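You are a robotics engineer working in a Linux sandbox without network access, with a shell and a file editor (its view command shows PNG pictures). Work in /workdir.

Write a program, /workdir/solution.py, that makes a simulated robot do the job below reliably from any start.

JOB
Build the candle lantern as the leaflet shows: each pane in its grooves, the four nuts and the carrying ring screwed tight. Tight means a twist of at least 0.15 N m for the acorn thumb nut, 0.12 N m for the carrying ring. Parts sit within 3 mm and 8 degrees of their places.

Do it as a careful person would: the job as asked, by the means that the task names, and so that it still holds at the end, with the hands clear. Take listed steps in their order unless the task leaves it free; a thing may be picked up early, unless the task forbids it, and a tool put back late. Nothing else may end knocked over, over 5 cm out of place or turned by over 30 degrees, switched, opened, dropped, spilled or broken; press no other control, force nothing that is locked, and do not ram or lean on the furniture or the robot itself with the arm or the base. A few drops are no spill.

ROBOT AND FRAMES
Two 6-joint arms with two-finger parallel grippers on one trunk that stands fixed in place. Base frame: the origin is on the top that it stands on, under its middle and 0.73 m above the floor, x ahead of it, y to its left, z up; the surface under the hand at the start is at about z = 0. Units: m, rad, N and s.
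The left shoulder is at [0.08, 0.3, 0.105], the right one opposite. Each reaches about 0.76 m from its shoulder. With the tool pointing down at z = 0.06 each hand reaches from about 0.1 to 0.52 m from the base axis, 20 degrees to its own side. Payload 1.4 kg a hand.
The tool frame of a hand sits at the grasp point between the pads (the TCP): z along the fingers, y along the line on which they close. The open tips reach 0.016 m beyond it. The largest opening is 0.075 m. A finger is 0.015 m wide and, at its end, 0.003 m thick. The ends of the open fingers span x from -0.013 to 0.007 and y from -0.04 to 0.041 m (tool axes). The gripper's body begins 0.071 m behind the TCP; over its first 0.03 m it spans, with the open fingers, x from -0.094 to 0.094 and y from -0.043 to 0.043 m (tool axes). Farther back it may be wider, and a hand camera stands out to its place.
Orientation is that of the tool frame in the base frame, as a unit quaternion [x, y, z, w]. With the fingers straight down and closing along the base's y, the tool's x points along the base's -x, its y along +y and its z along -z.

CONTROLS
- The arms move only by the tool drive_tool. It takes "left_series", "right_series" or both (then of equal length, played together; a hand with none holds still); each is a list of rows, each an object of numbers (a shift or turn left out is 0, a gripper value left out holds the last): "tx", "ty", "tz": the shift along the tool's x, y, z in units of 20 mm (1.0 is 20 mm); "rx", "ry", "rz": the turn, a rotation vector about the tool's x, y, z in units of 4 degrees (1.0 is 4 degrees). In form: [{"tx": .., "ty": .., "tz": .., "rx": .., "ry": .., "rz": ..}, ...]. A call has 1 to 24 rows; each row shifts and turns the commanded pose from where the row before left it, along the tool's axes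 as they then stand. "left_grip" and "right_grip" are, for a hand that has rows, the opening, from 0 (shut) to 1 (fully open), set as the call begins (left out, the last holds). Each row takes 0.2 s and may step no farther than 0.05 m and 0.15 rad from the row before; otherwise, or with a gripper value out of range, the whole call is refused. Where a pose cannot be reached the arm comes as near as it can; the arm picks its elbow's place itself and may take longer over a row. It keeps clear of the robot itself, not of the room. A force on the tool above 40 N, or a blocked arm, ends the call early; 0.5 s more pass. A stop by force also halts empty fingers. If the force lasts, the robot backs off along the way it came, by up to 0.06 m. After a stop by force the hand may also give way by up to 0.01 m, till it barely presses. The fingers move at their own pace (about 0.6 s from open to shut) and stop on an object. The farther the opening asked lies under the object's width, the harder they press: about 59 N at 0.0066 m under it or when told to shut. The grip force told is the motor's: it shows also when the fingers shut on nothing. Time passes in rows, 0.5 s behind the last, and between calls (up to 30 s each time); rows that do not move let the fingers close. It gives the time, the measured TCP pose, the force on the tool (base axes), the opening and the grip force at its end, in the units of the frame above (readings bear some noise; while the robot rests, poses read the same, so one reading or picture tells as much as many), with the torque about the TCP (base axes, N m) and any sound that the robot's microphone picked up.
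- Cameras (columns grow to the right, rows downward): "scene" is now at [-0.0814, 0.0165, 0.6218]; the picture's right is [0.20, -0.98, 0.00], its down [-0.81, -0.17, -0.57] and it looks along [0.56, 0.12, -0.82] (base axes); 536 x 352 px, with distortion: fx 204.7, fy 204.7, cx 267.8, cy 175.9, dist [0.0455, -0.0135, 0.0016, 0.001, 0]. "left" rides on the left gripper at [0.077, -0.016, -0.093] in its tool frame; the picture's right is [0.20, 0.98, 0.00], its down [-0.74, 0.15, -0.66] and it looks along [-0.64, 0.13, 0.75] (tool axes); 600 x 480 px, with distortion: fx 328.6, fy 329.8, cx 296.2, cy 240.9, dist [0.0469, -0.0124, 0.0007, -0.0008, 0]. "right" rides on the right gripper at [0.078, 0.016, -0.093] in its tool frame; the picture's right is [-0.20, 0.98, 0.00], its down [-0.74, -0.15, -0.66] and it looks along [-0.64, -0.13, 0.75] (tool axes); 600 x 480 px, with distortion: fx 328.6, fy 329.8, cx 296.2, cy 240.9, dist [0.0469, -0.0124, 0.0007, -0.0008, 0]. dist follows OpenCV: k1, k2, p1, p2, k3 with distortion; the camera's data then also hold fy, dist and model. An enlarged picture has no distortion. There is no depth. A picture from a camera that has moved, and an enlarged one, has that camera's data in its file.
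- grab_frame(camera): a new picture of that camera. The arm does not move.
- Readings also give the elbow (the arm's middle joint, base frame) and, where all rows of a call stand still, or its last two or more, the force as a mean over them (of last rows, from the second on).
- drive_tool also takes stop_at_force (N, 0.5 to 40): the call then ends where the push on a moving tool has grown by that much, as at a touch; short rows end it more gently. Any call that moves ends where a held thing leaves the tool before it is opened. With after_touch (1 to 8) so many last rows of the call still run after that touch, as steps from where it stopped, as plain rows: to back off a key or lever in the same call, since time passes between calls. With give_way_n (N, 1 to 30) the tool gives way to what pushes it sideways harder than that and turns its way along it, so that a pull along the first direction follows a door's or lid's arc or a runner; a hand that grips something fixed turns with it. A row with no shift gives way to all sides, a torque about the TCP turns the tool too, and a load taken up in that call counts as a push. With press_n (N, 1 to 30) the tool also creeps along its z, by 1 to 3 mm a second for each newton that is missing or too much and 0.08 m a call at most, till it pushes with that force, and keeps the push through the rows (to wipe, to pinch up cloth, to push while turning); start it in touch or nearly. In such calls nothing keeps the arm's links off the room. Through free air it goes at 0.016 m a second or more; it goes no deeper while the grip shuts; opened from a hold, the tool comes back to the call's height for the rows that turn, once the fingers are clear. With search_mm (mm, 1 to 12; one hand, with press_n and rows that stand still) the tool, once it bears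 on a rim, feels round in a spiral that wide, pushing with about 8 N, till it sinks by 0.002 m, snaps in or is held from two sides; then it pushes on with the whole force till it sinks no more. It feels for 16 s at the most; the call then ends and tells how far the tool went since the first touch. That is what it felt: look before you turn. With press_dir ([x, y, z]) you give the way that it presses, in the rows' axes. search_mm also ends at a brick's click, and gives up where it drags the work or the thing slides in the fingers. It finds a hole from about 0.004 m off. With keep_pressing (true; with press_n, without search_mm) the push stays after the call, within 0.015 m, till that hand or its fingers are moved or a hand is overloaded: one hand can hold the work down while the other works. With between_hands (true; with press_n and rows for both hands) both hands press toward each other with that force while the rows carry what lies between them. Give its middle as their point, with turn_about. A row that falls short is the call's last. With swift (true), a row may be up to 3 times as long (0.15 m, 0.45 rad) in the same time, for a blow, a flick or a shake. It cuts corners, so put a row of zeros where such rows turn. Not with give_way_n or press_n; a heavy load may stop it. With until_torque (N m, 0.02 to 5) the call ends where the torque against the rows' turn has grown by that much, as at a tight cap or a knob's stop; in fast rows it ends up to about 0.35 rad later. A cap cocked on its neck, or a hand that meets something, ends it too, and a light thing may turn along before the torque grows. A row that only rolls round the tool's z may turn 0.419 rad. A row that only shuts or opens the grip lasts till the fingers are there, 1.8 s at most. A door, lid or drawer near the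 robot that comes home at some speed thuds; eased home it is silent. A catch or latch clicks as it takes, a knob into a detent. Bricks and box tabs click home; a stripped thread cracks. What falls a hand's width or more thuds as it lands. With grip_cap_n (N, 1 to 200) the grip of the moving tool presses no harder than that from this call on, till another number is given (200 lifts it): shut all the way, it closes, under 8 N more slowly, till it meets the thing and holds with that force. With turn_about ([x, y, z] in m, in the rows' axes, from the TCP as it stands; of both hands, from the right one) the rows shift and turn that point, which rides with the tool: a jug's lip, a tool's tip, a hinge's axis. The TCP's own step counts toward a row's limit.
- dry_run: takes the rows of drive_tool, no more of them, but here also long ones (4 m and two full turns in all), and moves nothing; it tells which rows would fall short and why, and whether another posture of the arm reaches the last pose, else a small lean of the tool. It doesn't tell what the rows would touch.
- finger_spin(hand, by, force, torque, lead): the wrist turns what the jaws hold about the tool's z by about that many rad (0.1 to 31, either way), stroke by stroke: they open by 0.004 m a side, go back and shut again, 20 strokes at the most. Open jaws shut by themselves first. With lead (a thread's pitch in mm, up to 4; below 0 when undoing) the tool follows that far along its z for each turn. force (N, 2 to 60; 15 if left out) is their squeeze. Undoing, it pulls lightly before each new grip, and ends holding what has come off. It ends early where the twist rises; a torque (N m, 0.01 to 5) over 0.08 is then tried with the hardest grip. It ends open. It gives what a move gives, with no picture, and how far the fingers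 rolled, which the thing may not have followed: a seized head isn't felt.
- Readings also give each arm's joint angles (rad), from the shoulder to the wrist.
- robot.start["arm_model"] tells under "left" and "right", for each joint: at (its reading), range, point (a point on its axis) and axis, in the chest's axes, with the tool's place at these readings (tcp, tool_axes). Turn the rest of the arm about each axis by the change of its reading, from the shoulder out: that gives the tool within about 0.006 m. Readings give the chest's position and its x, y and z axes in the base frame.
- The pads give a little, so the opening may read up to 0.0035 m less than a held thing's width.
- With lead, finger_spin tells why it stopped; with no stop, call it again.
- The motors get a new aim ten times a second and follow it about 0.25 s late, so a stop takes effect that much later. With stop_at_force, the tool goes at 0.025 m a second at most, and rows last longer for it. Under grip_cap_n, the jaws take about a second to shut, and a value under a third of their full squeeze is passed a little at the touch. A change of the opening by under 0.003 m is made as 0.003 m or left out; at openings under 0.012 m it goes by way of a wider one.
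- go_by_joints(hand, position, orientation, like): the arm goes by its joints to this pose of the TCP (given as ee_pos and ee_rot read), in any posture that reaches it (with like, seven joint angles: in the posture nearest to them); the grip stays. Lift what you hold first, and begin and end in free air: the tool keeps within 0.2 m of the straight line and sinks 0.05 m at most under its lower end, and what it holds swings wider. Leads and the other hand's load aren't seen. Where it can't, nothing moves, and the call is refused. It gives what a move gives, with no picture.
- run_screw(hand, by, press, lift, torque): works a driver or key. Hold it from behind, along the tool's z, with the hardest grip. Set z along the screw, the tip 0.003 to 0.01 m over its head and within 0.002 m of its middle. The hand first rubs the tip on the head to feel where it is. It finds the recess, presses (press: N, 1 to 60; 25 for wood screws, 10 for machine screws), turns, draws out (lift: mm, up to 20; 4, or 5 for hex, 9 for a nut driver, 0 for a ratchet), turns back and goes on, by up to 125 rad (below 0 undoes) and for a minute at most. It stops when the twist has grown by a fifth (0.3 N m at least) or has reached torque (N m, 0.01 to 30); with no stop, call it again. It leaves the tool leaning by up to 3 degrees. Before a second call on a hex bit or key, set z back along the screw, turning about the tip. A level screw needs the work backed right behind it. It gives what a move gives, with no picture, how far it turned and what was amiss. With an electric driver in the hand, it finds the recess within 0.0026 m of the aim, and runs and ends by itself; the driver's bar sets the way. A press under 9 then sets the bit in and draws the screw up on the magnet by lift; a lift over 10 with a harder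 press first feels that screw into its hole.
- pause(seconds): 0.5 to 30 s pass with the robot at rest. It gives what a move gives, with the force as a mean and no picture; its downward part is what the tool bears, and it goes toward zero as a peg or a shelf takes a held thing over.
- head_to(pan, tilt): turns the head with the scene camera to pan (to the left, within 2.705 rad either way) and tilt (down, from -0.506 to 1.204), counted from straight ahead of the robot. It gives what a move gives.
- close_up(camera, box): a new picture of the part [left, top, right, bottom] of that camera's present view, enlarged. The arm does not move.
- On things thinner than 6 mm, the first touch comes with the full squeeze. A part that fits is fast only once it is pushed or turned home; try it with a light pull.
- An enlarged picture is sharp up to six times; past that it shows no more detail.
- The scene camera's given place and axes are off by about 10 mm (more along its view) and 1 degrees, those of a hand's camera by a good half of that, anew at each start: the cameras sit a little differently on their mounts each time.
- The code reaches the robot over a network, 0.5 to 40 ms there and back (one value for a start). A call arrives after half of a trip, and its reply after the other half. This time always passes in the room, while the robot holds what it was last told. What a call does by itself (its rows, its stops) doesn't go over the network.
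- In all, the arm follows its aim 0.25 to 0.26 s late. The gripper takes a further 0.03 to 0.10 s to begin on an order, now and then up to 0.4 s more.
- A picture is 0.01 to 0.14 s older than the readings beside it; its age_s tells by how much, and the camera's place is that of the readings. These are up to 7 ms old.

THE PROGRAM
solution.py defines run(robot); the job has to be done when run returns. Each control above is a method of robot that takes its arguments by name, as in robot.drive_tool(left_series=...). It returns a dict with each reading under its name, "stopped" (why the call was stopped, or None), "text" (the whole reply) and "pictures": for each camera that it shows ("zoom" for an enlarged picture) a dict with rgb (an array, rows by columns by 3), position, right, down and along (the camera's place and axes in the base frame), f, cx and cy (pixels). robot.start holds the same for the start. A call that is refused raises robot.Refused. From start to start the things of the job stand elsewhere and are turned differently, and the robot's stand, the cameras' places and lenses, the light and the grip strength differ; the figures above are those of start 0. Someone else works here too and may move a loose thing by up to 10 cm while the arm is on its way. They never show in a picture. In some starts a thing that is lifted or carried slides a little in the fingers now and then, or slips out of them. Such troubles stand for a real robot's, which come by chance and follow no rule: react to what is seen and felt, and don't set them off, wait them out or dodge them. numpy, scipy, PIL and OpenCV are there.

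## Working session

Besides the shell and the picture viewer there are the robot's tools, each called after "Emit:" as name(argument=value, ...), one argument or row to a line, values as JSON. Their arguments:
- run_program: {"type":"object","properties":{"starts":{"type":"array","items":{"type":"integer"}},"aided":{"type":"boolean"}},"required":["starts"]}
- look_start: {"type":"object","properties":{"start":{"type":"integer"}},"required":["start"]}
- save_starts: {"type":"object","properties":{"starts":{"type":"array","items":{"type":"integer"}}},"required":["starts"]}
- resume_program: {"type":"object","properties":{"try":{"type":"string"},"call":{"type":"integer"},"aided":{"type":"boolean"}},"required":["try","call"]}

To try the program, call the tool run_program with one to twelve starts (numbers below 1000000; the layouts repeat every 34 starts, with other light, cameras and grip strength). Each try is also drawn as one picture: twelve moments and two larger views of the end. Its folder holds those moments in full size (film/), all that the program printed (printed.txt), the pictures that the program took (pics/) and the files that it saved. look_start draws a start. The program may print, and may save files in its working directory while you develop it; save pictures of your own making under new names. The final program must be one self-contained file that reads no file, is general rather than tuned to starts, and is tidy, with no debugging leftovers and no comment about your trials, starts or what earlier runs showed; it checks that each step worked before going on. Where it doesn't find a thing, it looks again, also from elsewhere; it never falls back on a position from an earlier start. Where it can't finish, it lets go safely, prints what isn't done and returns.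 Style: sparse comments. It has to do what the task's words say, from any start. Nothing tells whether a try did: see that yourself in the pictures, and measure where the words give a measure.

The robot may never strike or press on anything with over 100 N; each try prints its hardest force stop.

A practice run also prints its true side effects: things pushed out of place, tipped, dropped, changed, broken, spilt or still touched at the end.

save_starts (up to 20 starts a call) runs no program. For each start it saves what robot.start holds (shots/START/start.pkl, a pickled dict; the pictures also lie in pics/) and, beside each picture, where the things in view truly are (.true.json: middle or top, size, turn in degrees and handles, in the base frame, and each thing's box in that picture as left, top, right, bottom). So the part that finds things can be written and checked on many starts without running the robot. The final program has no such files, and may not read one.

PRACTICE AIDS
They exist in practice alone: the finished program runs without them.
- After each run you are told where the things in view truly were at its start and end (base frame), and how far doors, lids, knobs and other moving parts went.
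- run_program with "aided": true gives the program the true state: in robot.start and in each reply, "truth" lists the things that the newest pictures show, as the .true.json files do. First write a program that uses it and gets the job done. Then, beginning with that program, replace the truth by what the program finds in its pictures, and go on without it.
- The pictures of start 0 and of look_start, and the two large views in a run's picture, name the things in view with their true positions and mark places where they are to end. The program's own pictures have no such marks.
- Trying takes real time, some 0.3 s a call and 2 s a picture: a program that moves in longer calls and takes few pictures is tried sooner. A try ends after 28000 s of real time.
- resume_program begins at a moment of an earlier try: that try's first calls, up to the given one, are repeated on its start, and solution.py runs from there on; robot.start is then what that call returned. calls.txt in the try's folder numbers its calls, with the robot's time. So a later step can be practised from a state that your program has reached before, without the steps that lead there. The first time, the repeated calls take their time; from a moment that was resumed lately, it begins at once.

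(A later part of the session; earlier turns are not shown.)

```bash
cd /workdir && sed -n 1,700p final.py
```

```text
"""Builds the candle lantern: socket, candle, posts, panes, roof, nuts, ring.

Every part has a shape model whose outline is fitted to the pictures. The arms
are calibrated against the lantern base, and each part is lined up by sight
before it is lowered into its place.
"""
import contextlib
import functools
import itertools
import operator
import os

os.environ.setdefault("OMP_NUM_THREADS", "1")
os.environ.setdefault("OPENBLAS_NUM_THREADS", "1")

import cv2
import numpy as np
from scipy.linalg import block_diag
from scipy.sparse.csgraph import dijkstra
from scipy.spatial import ConvexHull
from scipy.spatial.distance import cdist
from scipy.spatial.transform import Rotation

cv2.setNumThreads(1)
PI = np.pi
DEG = PI / 180
MM = 0.001
X, Y, Z = 0, 1, 2
first_of = operator.itemgetter(0)


class Trouble(Exception):
    """A step did not work out."""


# ---------------------------------------------------------------- geometry

def turn(axis, angle):
    angle = np.asarray(angle, float)
    T = np.zeros(angle.shape + (4, 4))
    i, j = (axis + 1) % 3, (axis + 2) % 3
    T[..., axis, axis] = T[..., 3, 3] = 1
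    T[..., i, i] = T[..., j, j] = np.cos(angle)
    T[..., j, i] = np.sin(angle)
    T[..., i, j] = -T[..., j, i]
    return T


def shift(x=0.0, y=0.0, z=0.0):
    v = np.stack(np.broadcast_arrays(x, y, z), -1)
    T = np.tile(np.eye(4), v.shape[:-1] + (1, 1))
    T[..., :3, 3] = v
    return T


def inv(T):
    out = np.zeros_like(T)
    out[..., :3, :3] = np.swapaxes(T[..., :3, :3], -1, -2)
    out[..., :3, 3:] = -out[..., :3, :3] @ T[..., :3, 3:]
    out[..., 3, 3] = 1
    return out


def apply(T, points):
    return np.asarray(points) @ np.swapaxes(T[..., :3, :3], -1, -2) + (T[..., None, :3, 3] if T.ndim > 2 else T[:3, 3])


def around(points, distance):
    """The points, shifted both ways along each axis."""
    return np.vstack([points + distance * d for d in np.r_[np.eye(3), -np.eye(3)]])


def from_twist(x):
    x = np.asarray(x, float)
    T = shift(x[..., 0], x[..., 1], x[..., 2])
    T[..., :3, :3] = Rotation.from_rotvec(x[..., 3:].reshape(-1, 3)).as_matrix().reshape(x.shape[:-1] + (3, 3))
    return T


def to_twist(T):
    turns = Rotation.from_matrix(T[..., :3, :3].reshape(-1, 3, 3)).as_rotvec()
    return np.concatenate([T[..., :3, 3], turns.reshape(T.shape[:-2] + (3,))], -1)


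def between(A, B, t):
    """Poses on the straight way from A to B."""
    return A @ from_twist(np.multiply.outer(t, to_twist(inv(A) @ B)))


def flat(x, y, yaw=0.0, z=0.0):
    return shift(x, y, z) @ turn(Z, yaw)


def yaw_of(T):
    return np.arctan2(T[..., 1, 0], T[..., 0, 0])


def lean_of(T):
    return np.arccos(np.clip(T[..., 2, 2], -1, 1))


def wrap(angle, period=2 * PI):
    return (angle + period / 2) % period - period / 2


def norm(v):
    return np.sqrt(np.sum(np.square(v), -1))


def unit(v):
    return v / (norm(v)[..., None] + 1e-12)


def ramp(value, low, high):
    return np.clip((value - low) / (high - low), 0, 1)


def grid(*axes):
    return [a.ravel() for a in np.meshgrid(*axes, indexing="ij")]


def degrees(first, last, step):
    return np.arange(first, last + step / 2, step) * DEG


def spread(x, y, z, rx, ry, rz):
    """Standard deviations of a pose, given in mm and degrees."""
    return np.array([x * MM, y * MM, z * MM, rx * DEG, ry * DEG, rz * DEG])


def tool(heading, tilt):
    """Fingers tilted from straight down toward the heading, closing level."""
    return turn(Z, heading) @ turn(Y, PI - np.asarray(tilt))


class Frame:
    def __init__(self, name, T=None, parent=None, shape=None):
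        self.name, self.parent, self.shape = name, parent, shape
        self.T = np.eye(4) if T is None else T

    @property
    def pose(self):
        return self.T if self.parent is None else self.parent.pose @ self.T

    def put(self, pose):
        self.T = pose if self.parent is None else inv(self.parent.pose) @ pose

    def attach(self, parent):
        pose = self.pose
        self.parent = parent
        self.put(pose)

    def under(self, frame):
        return self is frame or (self.parent is not None and self.parent.under(frame))


# ------------------------------------------------------------------ shapes

NOTHING, DARK, BRASS, COPPER, STEEL, SILVER, WAX, AMBER, WOOD, PAPER = range(10)
MAX_PLANES = 14
FAR = 0.025

ROD_AT, ROD_TOP, FLOOR, RIM = 0.052, 0.157, 0.018, 0.022
POST_HALF, POST_LENGTH = 0.01, 0.125
PANE_HALF, PANE_HEIGHT = 0.0465, 0.123
ROOF_PLATE, ROOF_CAP, STUD_TOP = 0.003, 0.061, 0.073
CUP_FLOOR, CUP_TOP, PEG_TOP, CANDLE_HEIGHT = 0.02, 0.036, 0.028, 0.064
HOOP_AT, HOOP_HALF = 0.036, 0.0045
EAVES = FLOOR + POST_LENGTH
SEAT_HEIGHT = {"nut": EAVES + ROOF_PLATE, "ring": EAVES + ROOF_CAP}
SLOT_PITCH = 0.042
SLOTS = [shift(0, k * SLOT_PITCH, 0.006) for k in (-1.5, -0.5, 0.5, 1.5)]
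CORNERS = turn(Z, degrees(0, 270, 90)) @ shift(-ROD_AT, -ROD_AT)
SIDES = turn(Z, degrees(0, 270, 90)) @ shift(0, -ROD_AT)


class Shape:
    """Convex solids, the edges that can form their outline, and surface points."""

    def __init__(self, spacing=0.004, creased=False):
        self.spacing, self.creased = spacing, creased
        self.edges = np.zeros((0, 13))
        self.cones = []
        self.planes = np.zeros((0, MAX_PLANES, 4))
        self.stuff = np.zeros(0, int)
        self.hulls = []
        self.cloud = np.zeros((0, 3))

    def solid(self, corners, stuff, outline=True, cloud=True):
        corners = np.asarray(corners, float)
        hull = ConvexHull(corners)
        planes = hull.equations[np.unique(hull.equations.round(5) + 0.0, axis=0, return_index=True)[1]]
        self.planes = np.r_[self.planes, [planes[np.arange(MAX_PLANES) % len(planes)]]]
        self.stuff = np.r_[self.stuff, stuff]
        self.hulls.append(corners)
        for i, j in zip(*np.nonzero(hull.neighbors > np.arange(len(hull.simplices))[:, None])):
            n1, n2 = hull.equations[i, :3], hull.equations[hull.neighbors[i, j], :3]
            if outline and n1 @ n2 < 0.999:
                self.line(*corners[np.delete(hull.simplices[i], j)], n1, n2, stuff)
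        for a, b, c in corners[hull.simplices] if cloud else ():
            a, b, c = min(((a, b, c), (b, c, a), (c, a, b)), key=lambda p: -norm(p[1] - p[2]))
            s, t = grid(*(np.linspace(0, 1, int(norm(p - a) / 0.011) + 2) for p in (b, c)))
            self.cloud = np.r_[self.cloud, (a + np.outer(s, b - a) + np.outer(t, c - a))[s + t < 1.001]]
        self.cloud = np.unique(self.cloud.round(4), axis=0)
        return self

    def box(self, xs, ys, zs, stuff, **options):
        return self.solid(list(itertools.product(xs, ys, zs)), stuff, **options)

    def line(self, a, b, n1, n2, stuff):
        count = max(2, int(norm(b - a) / self.spacing))
        t = (np.arange(count) + 0.5) / count
        rest = np.tile(np.r_[unit(b - a), n1, n2, stuff], (count, 1))
        self.edges = np.r_[self.edges, np.c_[a + np.outer(t, b - a), rest]]

    def lathe(self, profile, stuff, T=np.eye(4), outline=True, hollow=False):
        """A turned body; the profile is (radius, height) in mm, with the material on its left."""
        p = np.array(profile, float) * MM
        step = np.diff(p, axis=0)
        normal = unit(np.c_[step[:, 1], -step[:, 0]])

        def circle(r, z, count):
            a = 2 * PI * np.arange(count) / count
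            return np.c_[r * np.cos(a), r * np.sin(a), np.full(count, z)]

        for (r0, z0), (r1, z1), n in zip(p, p[1:], normal):
            if z1 > z0 and not hollow:
                self.solid(apply(T, np.r_[circle(r0, z0, 12), circle(r1, z1, 12)]), stuff, False, False)
            if z1 > z0 and outline:
                self.cones.append((T, r0, z0, r1, z1, n, stuff))
            for t in np.linspace(0, 1, int(np.hypot(r1 - r0, z1 - z0) / 0.008) + 2)[1:]:
                r = r0 + t * (r1 - r0)
                self.cloud = np.r_[self.cloud, apply(T, circle(r, z0 + t * (z1 - z0), int(r * 700) + 3))]
        for (r, z), n1, n2 in zip(p[1:], normal, normal[1:]):
            if outline and n1[0] * n2[1] - n1[1] * n2[0] > 0:
                count = max(12, int(2 * PI * r / self.spacing))
                parts = [np.cross([0, 0, 1], circle(1, 0, count)), circle(*n1, count), circle(*n2, count)]
                rows = [apply(T, circle(r, z, count))] + [v @ T[:3, :3].T for v in parts] + [np.full(count, stuff)]
                self.edges = np.r_[self.edges, np.column_stack(rows)]
        return self

    def outline(self, eye):
        """Rows of point, tangent, outward direction and material (none for a crease), as seen from the eye."""
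        e = self.edges
        facing = np.array([np.sum(unit(eye - e[:, :3]) * e[:, k:k + 3], 1) for k in (6, 9)])
        crease = self.creased & (facing > 0.1).all(0)
        rows = [np.c_[e[:, :6], e[:, 6:9] + e[:, 9:12], e[:, 12] * ~crease][crease | (facing.prod(0) < 0)]]
        for T, r0, z0, r1, z1, n, stuff in self.cones:
            x, y, z = T[:3, :3].T @ (eye - T[:3, 3])
            cosine = (n[0] * r0 + n[1] * (z0 - z)) / (n[0] * np.hypot(x, y) + 1e-9)
            count = int(np.hypot(r1 - r0, z1 - z0) / self.spacing + 0.6)
            if abs(cosine) < 1 and count:
                t = np.tile((np.arange(count) + 0.5) / count, 2)
                a = np.arctan2(y, x) + np.repeat([-1, 1], count) * np.arccos(cosine)
                r, c, s, one = r0 + t * (r1 - r0), np.cos(a), np.sin(a), np.ones(2 * count)
                along = unit(np.c_[(r1 - r0) * c, (r1 - r0) * s, (z1 - z0) * one])
                out = np.c_[n[0] * c, n[0] * s, n[1] * one]
                point = apply(T, np.c_[r * c, r * s, z0 + t * (z1 - z0)])
                rows.append(np.c_[point, along @ T[:3, :3].T, out @ T[:3, :3].T, stuff * one])
        return np.vstack(rows)

    def corners(self):
        points = np.vstack(self.hulls)
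        return points[ConvexHull(points).vertices]

    def core(self):
        """The middle of the largest solid of the main material."""
        main = [hull for hull, stuff in zip(self.hulls, self.stuff) if stuff == self.stuff[0]]
        return max(main, key=lambda hull: ConvexHull(hull).volume).mean(0)

    def field(self):
        low, high = self.corners.min(0) - FAR - 0.003, self.corners.max(0) + FAR + 0.003
        cell = (np.prod(high - low) / 4e5) ** (1 / 3)
        x, y, z = np.meshgrid(*(np.arange(a, b + cell, cell, np.float32) for a, b in zip(low, high)),
                              indexing="ij", sparse=True)
        values = FAR
        for planes in self.planes.astype(np.float32):
            heights = (a * x + b * y + (c * z + d) for a, b, c, d in np.unique(planes, axis=0))
            values = np.minimum(values, functools.reduce(np.maximum, heights))
        return low, cell, values.astype(np.float16)

    def distance(self, points):
        low, cell, values = self.field
        index = np.clip(np.rint((points - low) / cell).astype(np.int32), 0, np.array(values.shape, np.int32) - 1)
        return values[index[..., 0], index[..., 1], index[..., 2]].astype(float)

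    def nearest(self, poses, points):
        """For each pose of the shape, its distance from the points, up to FAR."""
        centre = (self.corners.min(0) + self.corners.max(0)) / 2
        radius = norm(self.corners - centre).max() + FAR
        out = np.full(len(poses), FAR)
        for first in range(0, len(poses), 150):
            T = poses[first:first + 150]
            centres = T[:, :3, :3] @ centre + T[:, :3, 3]
            near = points[np.all((points > centres.min(0) - radius) & (points < centres.max(0) + radius), 1)]
            i, j = np.nonzero(cdist(centres, near, "sqeuclidean") < radius ** 2)
            if len(i):
                local = np.einsum("kji,kj->ki", T[i, :3, :3], near[j] - T[i, :3, 3])
                starts = np.flatnonzero(np.diff(i, prepend=-1))
                out[first + i[starts]] = np.minimum.reduceat(self.distance(local), starts)
        return out


def base_shape():
    s = Shape(0.005).box((-0.0658, 0.0658), (-0.0658, 0.0658), (0.01, RIM), DARK)
    s.lathe([(4, 18), (4, 26), (2.8, 28), (0, 28)], DARK, outline=False)
    for T in CORNERS:
        s.spacing = 0.008
        s.lathe([(2.75, 18), (2.75, 144)], STEEL, T)
        s.spacing = 0.002
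        s.lathe([(2.95, 144), (2.95, 155.8), (1.75, 157), (0, 157)], SILVER, T)
    return s


def post_shape(grooved):
    s = Shape(0.003, creased=True).box((-POST_HALF, POST_HALF), (-POST_HALF, POST_HALF), (0, POST_LENGTH), DARK)
    if grooved:
        s.edges = s.edges[(s.edges[:, :2].max(1) < 0.0099) | (abs(s.edges[:, :2]).min(1) > 0.003)]
        notch = np.array([(10, -2.5, 0), (5, -2.5, 0), (5, 2.5, 0), (10, 2.5, 0)]) * MM
        bore = apply(turn(Z, degrees(0, 360, 60)), [(0.0036, 0, 0)])[:, 0]
        for z, up in ((0, (0, 0, -1)), (POST_LENGTH, (0, 0, 1))):
            for corners in (notch, notch[:, [Y, X, Z]], bore):
                for a, b in zip(corners + [0, 0, z], corners[1:] + [0, 0, z]):
                    s.line(a, b, up, up, DARK)
        s.spacing = 0.006
        for a in np.r_[notch[::3], notch[::3, [Y, X, Z]]]:
            s.line(a, a + [0, 0, POST_LENGTH], *[np.rint(a / POST_HALF)] * 2, DARK)
    return s


def roof_shape():
    s = Shape().box((-0.066, 0.066), (-0.066, 0.066), (0, ROOF_PLATE), COPPER)
    s.lathe([(49, 3), (17.2, 36), (17.2, 58), (20, 58), (20, 61), (0, 61)], COPPER)
    s.spacing = 0.002
    return s.lathe([(2.8, 61), (2.8, 72), (1.8, 73), (0, 73)], SILVER)


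def ring_shape():
    s = Shape(0.002).lathe([(0, 0), (13, 0), (13, 12), (7, 18), (0, 18)], DARK)
    hoop = shift(z=HOOP_AT) @ turn(X, PI / 2)
    s.lathe([(18, -4.5), (21, -4.5), (21, 4.5), (15.5, 4.5), (15.5, -4.5), (18, -4.5)], DARK, hoop, hollow=True)
    for k in range(8):
        corners = [(r * np.cos(a), r * np.sin(a), z) for r in (0.016, 0.021) for a in (k * PI / 4, (k + 1) * PI / 4)
                   for z in (-HOOP_HALF, HOOP_HALF)]
        s.solid(apply(hoop, corners), DARK, False, False)
    return s


def finger_shape(side):
    """The pad lies at y = 0. Each level gives z, the x of the two edges and the thickness."""
    levels = np.array([(16, 4.8, -5.8, 2.3), (14, 5.7, -7.8, 2.6), (6, 5.9, -15.3, 3.9), (-12, 6.1, -28.6, 6.8),
                       (-24, 6.3, -36.6, 11.4), (-55, 6.3, -90, 28), (-71, 6.3, -95, 28)]) * MM
    s = Shape(0.0015)
    for pair in zip(levels, levels[1:]):
        s.solid([(x, side * (y + 0.00033), z) for z, *xs, thick in pair for x in xs for y in (0, thick)], DARK)
    z, lengthwise = s.edges[:, 2], abs(s.edges[:, 5]) > 0.3
    s.edges = s.edges[(lengthwise | (z > 0.0159)) & (z > -0.023)]
    return s


def plain(*boxes):
    s = Shape()
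    for box in boxes:
        s.box(*(np.array(box).reshape(3, 2) * MM), DARK, outline=False)
    return s


def strut(s, a, b, half):
    corners = [np.add(end, d) for end in (a, b) for d in itertools.product((-half, half), repeat=3)]
    return s.solid(corners, DARK, outline=False)
< truncated lines 374-404 >
...26), (2.5, 28.6),
                                (0, 28.8)], BRASS),
    "ring": ring_shape(),
}


# ------------------------------------------------------------------ vision

# Which way brightness and warmth change when leaving a material for the background.
CONTRAST = np.zeros((10, 3))
CONTRAST[DARK] = 1, 0, 0
CONTRAST[[BRASS, COPPER, AMBER]] = 0, -1, 0
CONTRAST[[STEEL, SILVER]] = 0, 1, 0


class View:
    """A picture and the frame of the camera that took it."""

    def __init__(self, picture, frame):
        self.frame, self.rgb = frame, picture["rgb"]
        self.size = np.array(self.rgb.shape[1::-1])
        self.f = np.array([picture["f"], picture.get("fy", picture["f"])])
        self.centre = np.array([picture["cx"], picture["cy"]])
        self.dist = np.array(picture.get("dist", np.zeros(5)), float)
        self.told = shift(*picture["position"])
        axes = np.column_stack([picture[k] for k in ("right", "down", "along")])
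        self.told[:3, :3] = Rotation.from_matrix(axes).as_matrix()

    def tones(self):
        r, g, b = np.moveaxis(cv2.GaussianBlur(self.rgb.astype(np.float32) ** 2, (0, 0), 0.7), 2, 0)
        return np.dstack([(r + g + b) / 3, r - b, (r + b) / 2 - g])

    def bright(self):
        return np.percentile(self.tones[::8, ::8, 0], 80)

    def pixel(self, local):
        p = local[..., :2] / np.maximum(local[..., 2:], 1e-3)
        k1, k2, p1, p2, _ = self.dist
        x, y = p[..., 0], p[..., 1]
        r2 = np.minimum(x * x + y * y, 3)
        scale = 1 + k1 * r2 + k2 * r2 * r2
        return np.stack([x * scale + 2 * p1 * x * y + p2 * (r2 + 2 * x * x),
                         y * scale + 2 * p2 * x * y + p1 * (r2 + 2 * y * y)], -1) * self.f + self.centre

    def project(self, points):
        return self.pixel(apply(inv(self.frame.pose), points))

    def inside(self, uv, border=3):
        return np.all((uv > border) & (uv < self.size - 1 - border), -1)

    def sample(self, uv, image=None):
        image = self.tones if image is None else image
        rows = uv.reshape(-1, uv.shape[-2], 2).astype(np.float32)
        parts = [cv2.remap(image, rows[k:k + 30000], None, cv2.INTER_LINEAR, borderMode=cv2.BORDER_REPLICATE)
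                 for k in range(0, len(rows), 30000)]
        return np.concatenate(parts).reshape(uv.shape[:-1] + image.shape[2:])


class Solids:
    """The convex solids of some frames, for casting rays."""

    def __init__(self, frames, wider=(), clear=AMBER):
        planes, stuff = [np.zeros((0, MAX_PLANES, 4))], [np.zeros(0, int)]
        for f in frames:
            planes.append(f.shape.planes @ inv(f.pose) - [0, 0, 0, 0.0015 * (f in wider)])
            stuff.append(f.shape.stuff)
        self.planes, self.stuff = np.concatenate(planes).astype(np.float32), np.concatenate(stuff)
        self.planes, self.stuff = self.planes[self.stuff != clear], self.stuff[self.stuff != clear]

    def cast(self, eye, points):
        """Distance to the first solid on each ray through the points, and its material."""
        if not len(self.planes) or not len(points):
            return np.full(len(points), np.inf), np.zeros(len(points), int)
        planes = self.planes.transpose(1, 0, 2)
        height = (planes[..., :3] @ eye.astype(np.float32) + planes[..., 3])[..., None]
        slope = planes[..., :3] @ unit(points - eye).T.astype(np.float32)
        slope[slope == 0] = 1e-9
        t = -height / slope
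        enter, leave = np.where(slope < 0, t, -1).max(0), np.where(slope > 0, t, 9).min(0)
        enter = np.where((enter < leave) & (enter > 0.02), enter, np.inf)
        first = enter.min(0)
        return first, np.where(np.isfinite(first), self.stuff[enter.argmin(0)], NOTHING)


def visible_outline(body, eye, solids, margin=0.0012):
    """The body's outline rows that nothing hides, the contrast that each should show, and which may be too faint."""
    T = body.pose
    rows = body.shape.outline(apply(inv(T), eye))
    points = apply(T, rows[:, :3])
    across = unit(np.cross(rows[:, 3:6] @ T[:3, :3].T, points - eye))
    across[np.sum(across * (rows[:, 6:9] @ T[:3, :3].T), 1) < 0] *= -1
    depth, stuff = norm(points - eye), rows[:, 9].astype(int)
    inner, front = solids.cast(eye, points - 0.3 * margin * across)
    outer, behind = solids.cast(eye, points + margin * across)
    free = ((inner > depth - 0.001) | ((front == stuff) & (inner > depth - 0.03))) & (outer > depth - 0.001)
    contrast = np.where((behind == DARK)[:, None], [-1, 0, 0], CONTRAST[stuff])
    contrast[(behind >= DARK) & ((stuff != DARK) == (behind != DARK))] = 0
    crease = (stuff == NOTHING) & (np.minimum(inner, outer) > depth - 0.012) & (front <= DARK) & (behind <= DARK)
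    faint = crease | ((behind == DARK) & (stuff == DARK) & (outer > depth + 0.015))
    keep = crease | (free & (stuff != NOTHING) & ((behind != stuff) | faint))
    contrast[crease] = 0
    return rows[keep], contrast[keep], faint[keep]


class Trace:
    """The outline of one body in one view, and where the picture shows it."""

    def __init__(self, view, body, solids):
        self.view, self.body = view, body
        self.rows, self.contrast, self.faint = visible_outline(body, view.frame.pose[:3, 3], solids)
        self.project()
        keep = view.inside(self.uv, 4) & (self.depth > 0.03)
        self.rows, self.contrast, self.faint = self.rows[keep], self.contrast[keep], self.faint[keep]
        self.project()

    def project(self):
        view, T = self.view, self.body.pose
        self.points = apply(T, self.rows[:, :3])
        camera = view.frame.pose
        local = apply(inv(camera), self.points)
        R = camera[:3, :3].T @ T[:3, :3]
        self.uv, self.depth = view.pixel(local), local[:, 2]
        self.along = unit(view.pixel(local + 1e-4 * self.rows[:, 3:6] @ R.T) - self.uv)
        self.across = self.along[:, ::-1] * [-1, 1]
        outward = view.pixel(local + 1e-4 * self.rows[:, 6:9] @ R.T) - self.uv
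        self.across *= np.where(np.sum(self.across * outward, 1) < 0, -1, 1)[:, None]
        n = self.across * view.f / np.maximum(local[:, 2:], 1e-3)
        self.slope = np.c_[n, -np.sum(n * local[:, :2], 1) / np.maximum(self.depth, 1e-3)] @ camera[:3, :3].T
        self.sigma = np.hypot(0.4, 0.12 * MM * norm(self.slope))

    def jacobian(self, frames):
        """Pixels across the outline for each twist of each frame."""
        blocks = []
        for f in frames:
            T = f.pose
            a = self.slope @ T[:3, :3] * (self.body.under(f) - self.view.frame.under(f))
            blocks.append(np.c_[a, np.cross(apply(inv(T), self.points), a)])
        return np.hstack(blocks)

    def strength(self, offsets, one_edge=False):
        """Edge strength from 0 to 1 at these evenly spaced offsets across the outline."""
        step = offsets[..., 1:2] - offsets[..., :1]
        reach = np.maximum(0.9, step)[..., None] * self.across[:, None]
        uv = self.uv[:, None] + offsets[..., None] * self.across[:, None]
        side = (1 + self.sigma)[:, None, None] * self.along[:, None]
        outer, inner = (sum(self.view.sample(uv + k * side + r) for k in (-1, 0, 1)) / 3 for r in (reach, -reach))
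        change, mean = outer - inner, (outer + inner) / 2
        if one_edge:
            mean = mean.mean(1, keepdims=True)
        level = mean[..., :1] + 900
        change[..., 1:] = 70 / level * (change[..., 1:] - change[..., :1] * mean[..., 1:] / level)
        change[..., :1] *= 8 / level ** 0.75
        size = norm(change) * np.where(np.sum(change * self.contrast[:, None], 2) < 0, 0.2, 1)
        return size ** 2 / (size ** 2 + 14 ** 2), size

    def likeness(self, offsets):
        """Edge strength, with less credit where a dark part would look pale."""
        within = self.view.sample(self.uv[:, None] + (offsets[:, None] - 3) * self.across[:, None])[..., 0]
        pale = ramp(within / self.view.bright, 0.35, 0.7) * (self.rows[:, 9:] == DARK)
        return (1 - 0.4 * pale) * self.strength(np.tile(offsets, (len(self.uv), 1)))[0]

    def match(self, middle, width):
        """Finds the nearest strong edge within width sigmas of the middle."""
        t = np.linspace(-1, 1, 2 * int(2.5 * width) + 3)
        offsets = np.reshape(middle, (-1, 1)) + (width + 1) * self.sigma[:, None] * t
        sure, size = self.strength(offsets, one_edge=True)
        peak = (size[:, 1:-1] >= size[:, :-2]) & (size[:, 1:-1] > size[:, 2:])
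        k = np.argmax(peak * size[:, 1:-1] * np.exp(-1.2 * t[1:-1] ** 2), 1)
        i = np.arange(len(k))
        a, b, c = (size[i, k + j] for j in range(3))
        fine = np.clip(0.5 * (a - c) / np.minimum(a - 2 * b + c, -1e-6), -0.5, 0.5)
        offset = offsets[i, k + 1] + fine * (offsets[:, 1] - offsets[:, 0])
        self.found = self.uv + offset[:, None] * self.across
        self.sure = sure[i, k + 1] * peak[i, k]

    def miss(self):
        return np.sum((self.found - self.uv) * self.across, 1) / self.sigma

    def weight(self, width):
        share = min(1, 30 / max(1, self.sure.sum()))
        return share * self.sure / (1 + (self.miss() / width) ** 2) ** 2

    def agreement(self):
        return (self.sure > 0.3) & (abs(self.miss()) < np.maximum(2.5, 0.4 * MM * norm(self.slope) / self.sigma))


def rough_offsets(traces, frames, scales, rng):
    """Searches the uncertain poses for the one whose outline lies best on the picture's edges."""
    J = np.vstack([t.jacobian(frames) for t in traces]) @ scales
    U, S, _ = np.linalg.svd(J, full_matrices=False)
    modes = (U * S)[:, :6]
    reach = min(3 * np.percentile(norm(modes), 80) + 3, 150)
    offsets = np.linspace(-reach, reach, int(min(2 * reach, 100)) + 1)
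    step = offsets[1] - offsets[0]
    table = np.vstack([t.likeness(offsets) for t in traces]).astype(np.float32)
    table -= 0.7 * cv2.blur(table, (15, 1))
    leverage = np.cumsum(np.sum(U[:, :6] ** 2 * np.minimum(1, abs(modes).max(0)), 1))
    use = np.searchsorted(leverage, (np.arange(160) + 0.5) / 160 * leverage[-1])
    best, scale = np.zeros((1, modes.shape[1])), 1.1
    for count, keep in ((900, 10), (60, 6), (70, 4), (70, 2), (90, 1)):
        x = (best[:, None] + scale * rng.normal(size=(len(best), count, modes.shape[1]))).reshape(-1, modes.shape[1])
        x = np.r_[best, x]
        blur = max(0.6, 0.2 * scale * np.median(norm(modes)) / step)
        smooth = np.pad(cv2.GaussianBlur(table[use], (0, 1), blur), ((0, 0), (1, 1)))
        index = np.clip(np.rint((x @ modes[use].T + reach) / step) + 1, 0, len(offsets) + 1).astype(int)
        score = smooth[np.arange(len(use)), index].mean(1)
        score -= 0.012 * abs(score.max()) * np.sum(x * x, 1)
        best, scale = x[np.argsort(-score)[:keep]], scale * 0.42
    return np.split(modes @ best[0], np.cumsum([len(t.uv) for t in traces])[:-1])


class Fit:
    """Moves the free frames so that the bodies' outlines match the views.

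    groups: lists of bodies that are searched for together; free: {frame: its standard deviations or twists};
    searches: how widely to search in each try, as long as the match is poor.
    """

    def __init__(self, views, groups, free, others=(), searches=(1, 1, 2.5, 0.5, 1.5, 0.5)):
        self.frames = list(free)
        self.scales = block_diag(*(s if s.ndim > 1 else np.diag(s) for s in free.values()))
        self.before = [f.T for f in self.frames]
        self.x, self.traces = np.zeros(len(self.scales)), []
        results = []
        for k, scale in enumerate(searches):
            if k % 2 == 0:
                self.move(0 * self.x)
            self.descend(views, groups, others, scale, np.random.default_rng(k))
            qualities = [self.quality(*g) for g in groups]
            results.append((np.mean(qualities) - 0.002 * self.x @ self.x, self.x, self.traces, self.covariance))
            if min(qualities) > 0.84:
                break
        _, x, self.traces, self.covariance = max(results, key=lambda result: result[0])
        self.move(x)

    def descend(self, views, groups, others, scale, rng):
        bodies = [b for g in groups for b in g]
        blockers = [f for f in others if f not in bodies]
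        for round_, width in enumerate((4, 4, 3, 2.5, 2.5)):
            if round_ in (0, 2):
                solids = Solids(bodies + blockers, blockers)
                self.traces = [t for t in (Trace(v, b, solids) for v in views for b in bodies) if len(t.uv) > 3]
            middles = {}
            for view, group in itertools.product(views, groups) if round_ == 0 else ():
                some = [t for t in self.traces if t.view is view and t.body in group]
                if sum(len(t.uv) for t in some) > 12:
                    middles.update(zip(some, rough_offsets(some, self.frames, scale * self.scales, rng)))
            for t in self.traces:
                t.match(middles.get(t, 0), width)
            for tolerance in (30, 8, 3) if middles else (width, 2):
                self.solve(tolerance)

    def solve(self, tolerance):
        A, b = np.eye(len(self.x)), -self.x
        for t in self.traces:
            J = t.jacobian(self.frames) @ self.scales / t.sigma[:, None]
            weighted = J.T * t.weight(tolerance)
            A, b = A + weighted @ J, b + weighted @ t.miss()
        self.covariance = self.scales @ np.linalg.inv(A) @ self.scales.T
        self.move(self.x + np.linalg.solve(A, b))

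    def move(self, x):
        self.x = x
        for f, T, twist in zip(self.frames, self.before, (self.scales @ x).reshape(-1, 6)):
            f.T = T @ from_twist(twist)
        for t in self.traces:
            t.project()

    def undo(self, *frames):
        for f, T in zip(self.frames, self.before):
            if f in frames or not frames:
                f.T = T

    def quality(self, *bodies, view=None):
        """The share of the expected outline that the pictures show."""
        some = [t for t in self.traces if t.body in bodies and view in (None, t.view)]
        return sum(t.agreement().sum() for t in some) / (sum((t.agreement() | ~t.faint).sum() for t in some) + 4)

    def doubt(self, body, other, point):
        """The level direction in which a point of the body is least certain relative to the other, and by how much."""
        blocks = []
        for f in self.frames:
            a = f.pose[:2, :3] * (body.under(f) - other.under(f))
            blocks.append(np.c_[a, np.cross(apply(inv(f.pose), point), a)])
        values, vectors = np.linalg.eigh(np.hstack(blocks) @ self.covariance @ np.hstack(blocks).T)
        return np.sqrt(values[1]), np.r_[vectors[:, 1], 0]

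    def information(self, view, *bodies):
        """What the view tells about the pose of its camera relative to the bodies."""
        A = np.zeros((6, 6))
        for t in self.traces:
            if t.view is view and t.body in bodies:
                J = t.jacobian([view.frame]) / t.sigma[:, None]
                A += J.T * t.weight(2) @ J
        return A
```

```bash
cd /workdir && cp final.py solution.py && python3 -m py_compile solution.py && grep -n -i -E "#|truth|open\(|imwrite|print\(|layout|trial|start [0-9]" solution.py | cut -c1-170; tail -n 130 solution.py
```

```text
36:# ---------------------------------------------------------------- geometry
157:# ------------------------------------------------------------------ shapes
389:# The mast and the pedestal with the margins that the controller keeps from them.
410:# ------------------------------------------------------------------ vision
412:# Which way brightness and warmth change when leaving a material for the background.
703:# -------------------------------------------------------------- kinematics
745:# -------------------------------------------------------------------- arms
749:# Standard deviations of joint offsets, joint give under weight, the shoulder's place and the camera's mount.
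893:                step = to_twist(inv(pose) @ goal).round(4)  # the controller's resolution
963:        # The controller keeps the hand off the robot by its own readings.
1037:# ----------------------------------------------------------- finding things
1050:# How each thing stands on the table, in all the turns that change its look, and how small parts lie after a fall.
1056:# Colour is sought near the top of a candle, as its side may be in the shade, and off the middle of a pane, which may glare.
1058:# How a pane comes to rest over its slot: straight, cocked, or leaning on a neighbour.
1272:# ------------------------------------------------------------ moving about
1599:# ------------------------------------------------------------- close looks
1668:# ---------------------------------------------------------- handling parts
1730:# A nut in a flat grip is set down on the rim of its foot, from where it rights itself.
1865:        # A post that lies shifted along its length still shows half of its outline in place.
1868:            # Where the robot itself hides a part for the second time, the look before has to do.
2127:# ------------------------------------------------------------ fitting parts
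2129:# How far built-in parts can lie from their places.
2131:# The points of a part that have to meet their guides, where that is not just its middle.
2133:# Where to aim in each try, along and across the tool's heading: a part that is held up slides away from the wrist.
2304:        # A post's foot has to pass inside the base's rim, and then leaves the panes most room when pushed against it.
2320:# -------------------------------------------------------- screwing parts on
2323:# The twist that ends a firm stroke and that stroke's length; a twist that friction alone never gives.
2327:# The grips for turning, an opening that clears the part all round, and the angle after which it can be gripped again.
2429:# ------------------------------------------------------ the lantern's place
2647:# ------------------------------------------------------------------ the job
2805:        print(f"Stopped: {trouble}. Not done:", ", ".join(left) or "taking the hands away")
            self.find_grooves(part)
        return part

    def build_in(self, name):
        part, step = self.next_part(name), STEPS[name]
        arm, seat = self.fetch(part, self.open_seats(name), step.top, step.turns)
        self.watching = False
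        deep = step.top - step.entry > 0.05
        if name == "pane":
            seat = self.enter_grooves(arm, seat, step.entry, step.limit)
        else:
            if deep:
                self.line_up(arm, above(seat, step.top), 2, 0.001, 0.004)
            self.enter(arm, seat, step.entry, step.limit, step.depths)
        if name in TURNING:
            self.start_thread(arm, seat)
        else:
            self.put_home(arm, seat)
        if deep:
            self.rise(arm, step.top - HOVER)

    def lift_clear(self):
        """Raises each hand that is at work on the table or in the lantern."""
        for arm in self.arms:
            if arm.squeeze > 2 and not arm.load:
                arm.grip(arm.gap + 0.01)
            points = cloud_of(arm.fingers + [arm.load] * bool(arm.load))
            lowest = points[:, Z].min()
            room = min([lowest] + [cdist(points, cloud_of([f])).min() for f in self.things if f not in self.held()])
            if room < 0.018 and lowest < ROD_TOP + 0.02:
                self.rise(arm, ROD_TOP + 0.02 - lowest, 0.25)

    def check_seat(self, part):
        """Looks whether a lost part sits in a seat, if it was in one or has dropped from over one."""
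        dropped = part.parent is not self.base
        if dropped:
            part.put(above(part.pose, -cloud_of([part])[:, Z].min()))
            seats = self.open_seats(part.name)
            off = to_twist(inv(self.base.pose @ seats) @ part.pose)
            k = norm(off * (1, 1, 0, 0.02, 0.02, 0.02)).argmin()
            if norm(off[k, :2]) > 0.02:
                return
            part.parent, part.T = self.base, seats[k]
        self.peer(apply(part.pose, part.shape.corners.max(0) * [0, 0, 1]))
        with contextlib.suppress(Lost):
            if not self.sits(part, part.T) and dropped:
                self.lost.pop(part.name).attach(None)

    def recover(self, trouble, afresh):
        """Gets the hands clear and looks at everything anew; to begin afresh, it first sets down what it holds."""
        self.lift_clear()
        if isinstance(trouble, Lost) and any(trouble.part in self.loose(name) + self.slack(name) for name in STEPS):
            self.check_seat(trouble.part)
        for arm in [arm for arm in self.arms if arm.load]:
            self.regain(arm)
        for part in self.held() * afresh:
            self.relocate(part)
            self.lost[part.name] = part
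        self.survey()

    def persist(self, action, *arguments):
        """Tries an action several times, in varied ways and with a new look at everything after each trouble."""
        last, self.goal, self.shunned = None, None, []
        for attempt in range(8):
            try:
                if last:
                    self.recover(last, attempt % 3 == 0)
                action(*arguments)
                return
            except self.troubles as trouble:
                last = trouble
                self.shunned += [self.goal] * (self.goal is not None)
                if isinstance(trouble, Lost):
                    self.lost[trouble.part.name] = trouble.part
        raise last

    def slack(self, name):
        return [f for f in self.seated(name) if name in TURNING and f not in self.tight]

    def left_to_do(self, name):
        return COUNTS[name] - len(self.seated(name)) + len(self.slack(name))

    def advance(self, name):
        """Builds in one more part of this kind, or tightens one."""
        if self.slack(name):
            part = self.slack(name)[0]
            self.tighten(part)
            self.tight.append(part)
        elif self.left_to_do(name):
            self.build_in(name)

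    def prepare(self):
        self.clear_the_view()
        self.persist(self.calibrate)

    def build(self):
        if not self.seated("socket"):
            self.persist(self.place_base, 0.5)
        for name in STEPS:
            if name == "post" and not self.seated(name):
                self.persist(self.place_base, 0.3)
                self.persist(self.make_room, self.base.T[None])
            if name == "pane" and self.loose("rack"):
                self.persist(self.place_rack, self.loose("rack")[0].T)
            while self.left_to_do(name):
                self.persist(self.advance, name)
        for arm in self.arms:
            self.persist(self.park, arm)

    def put_away(self, arm):
        if arm.load and not self.relocate(arm.load):
            self.lay_down(arm)

    def give_up(self, trouble):
        """Sets down what the hands hold, takes them away and tells what is not done."""
        for arm, action in itertools.product(self.arms, (self.put_away, self.park)):
            with contextlib.suppress(*self.troubles):
                self.lift_clear()
                action(arm)
        left = [f"{self.left_to_do(name)} x {name}" for name in STEPS if self.left_to_do(name)]
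        print(f"Stopped: {trouble}. Not done:", ", ".join(left) or "taking the hands away")


def run(robot):
    builder = Builder(robot)
    try:
        builder.prepare()
        builder.build()
    except builder.troubles as trouble:
        builder.give_up(trouble)
```

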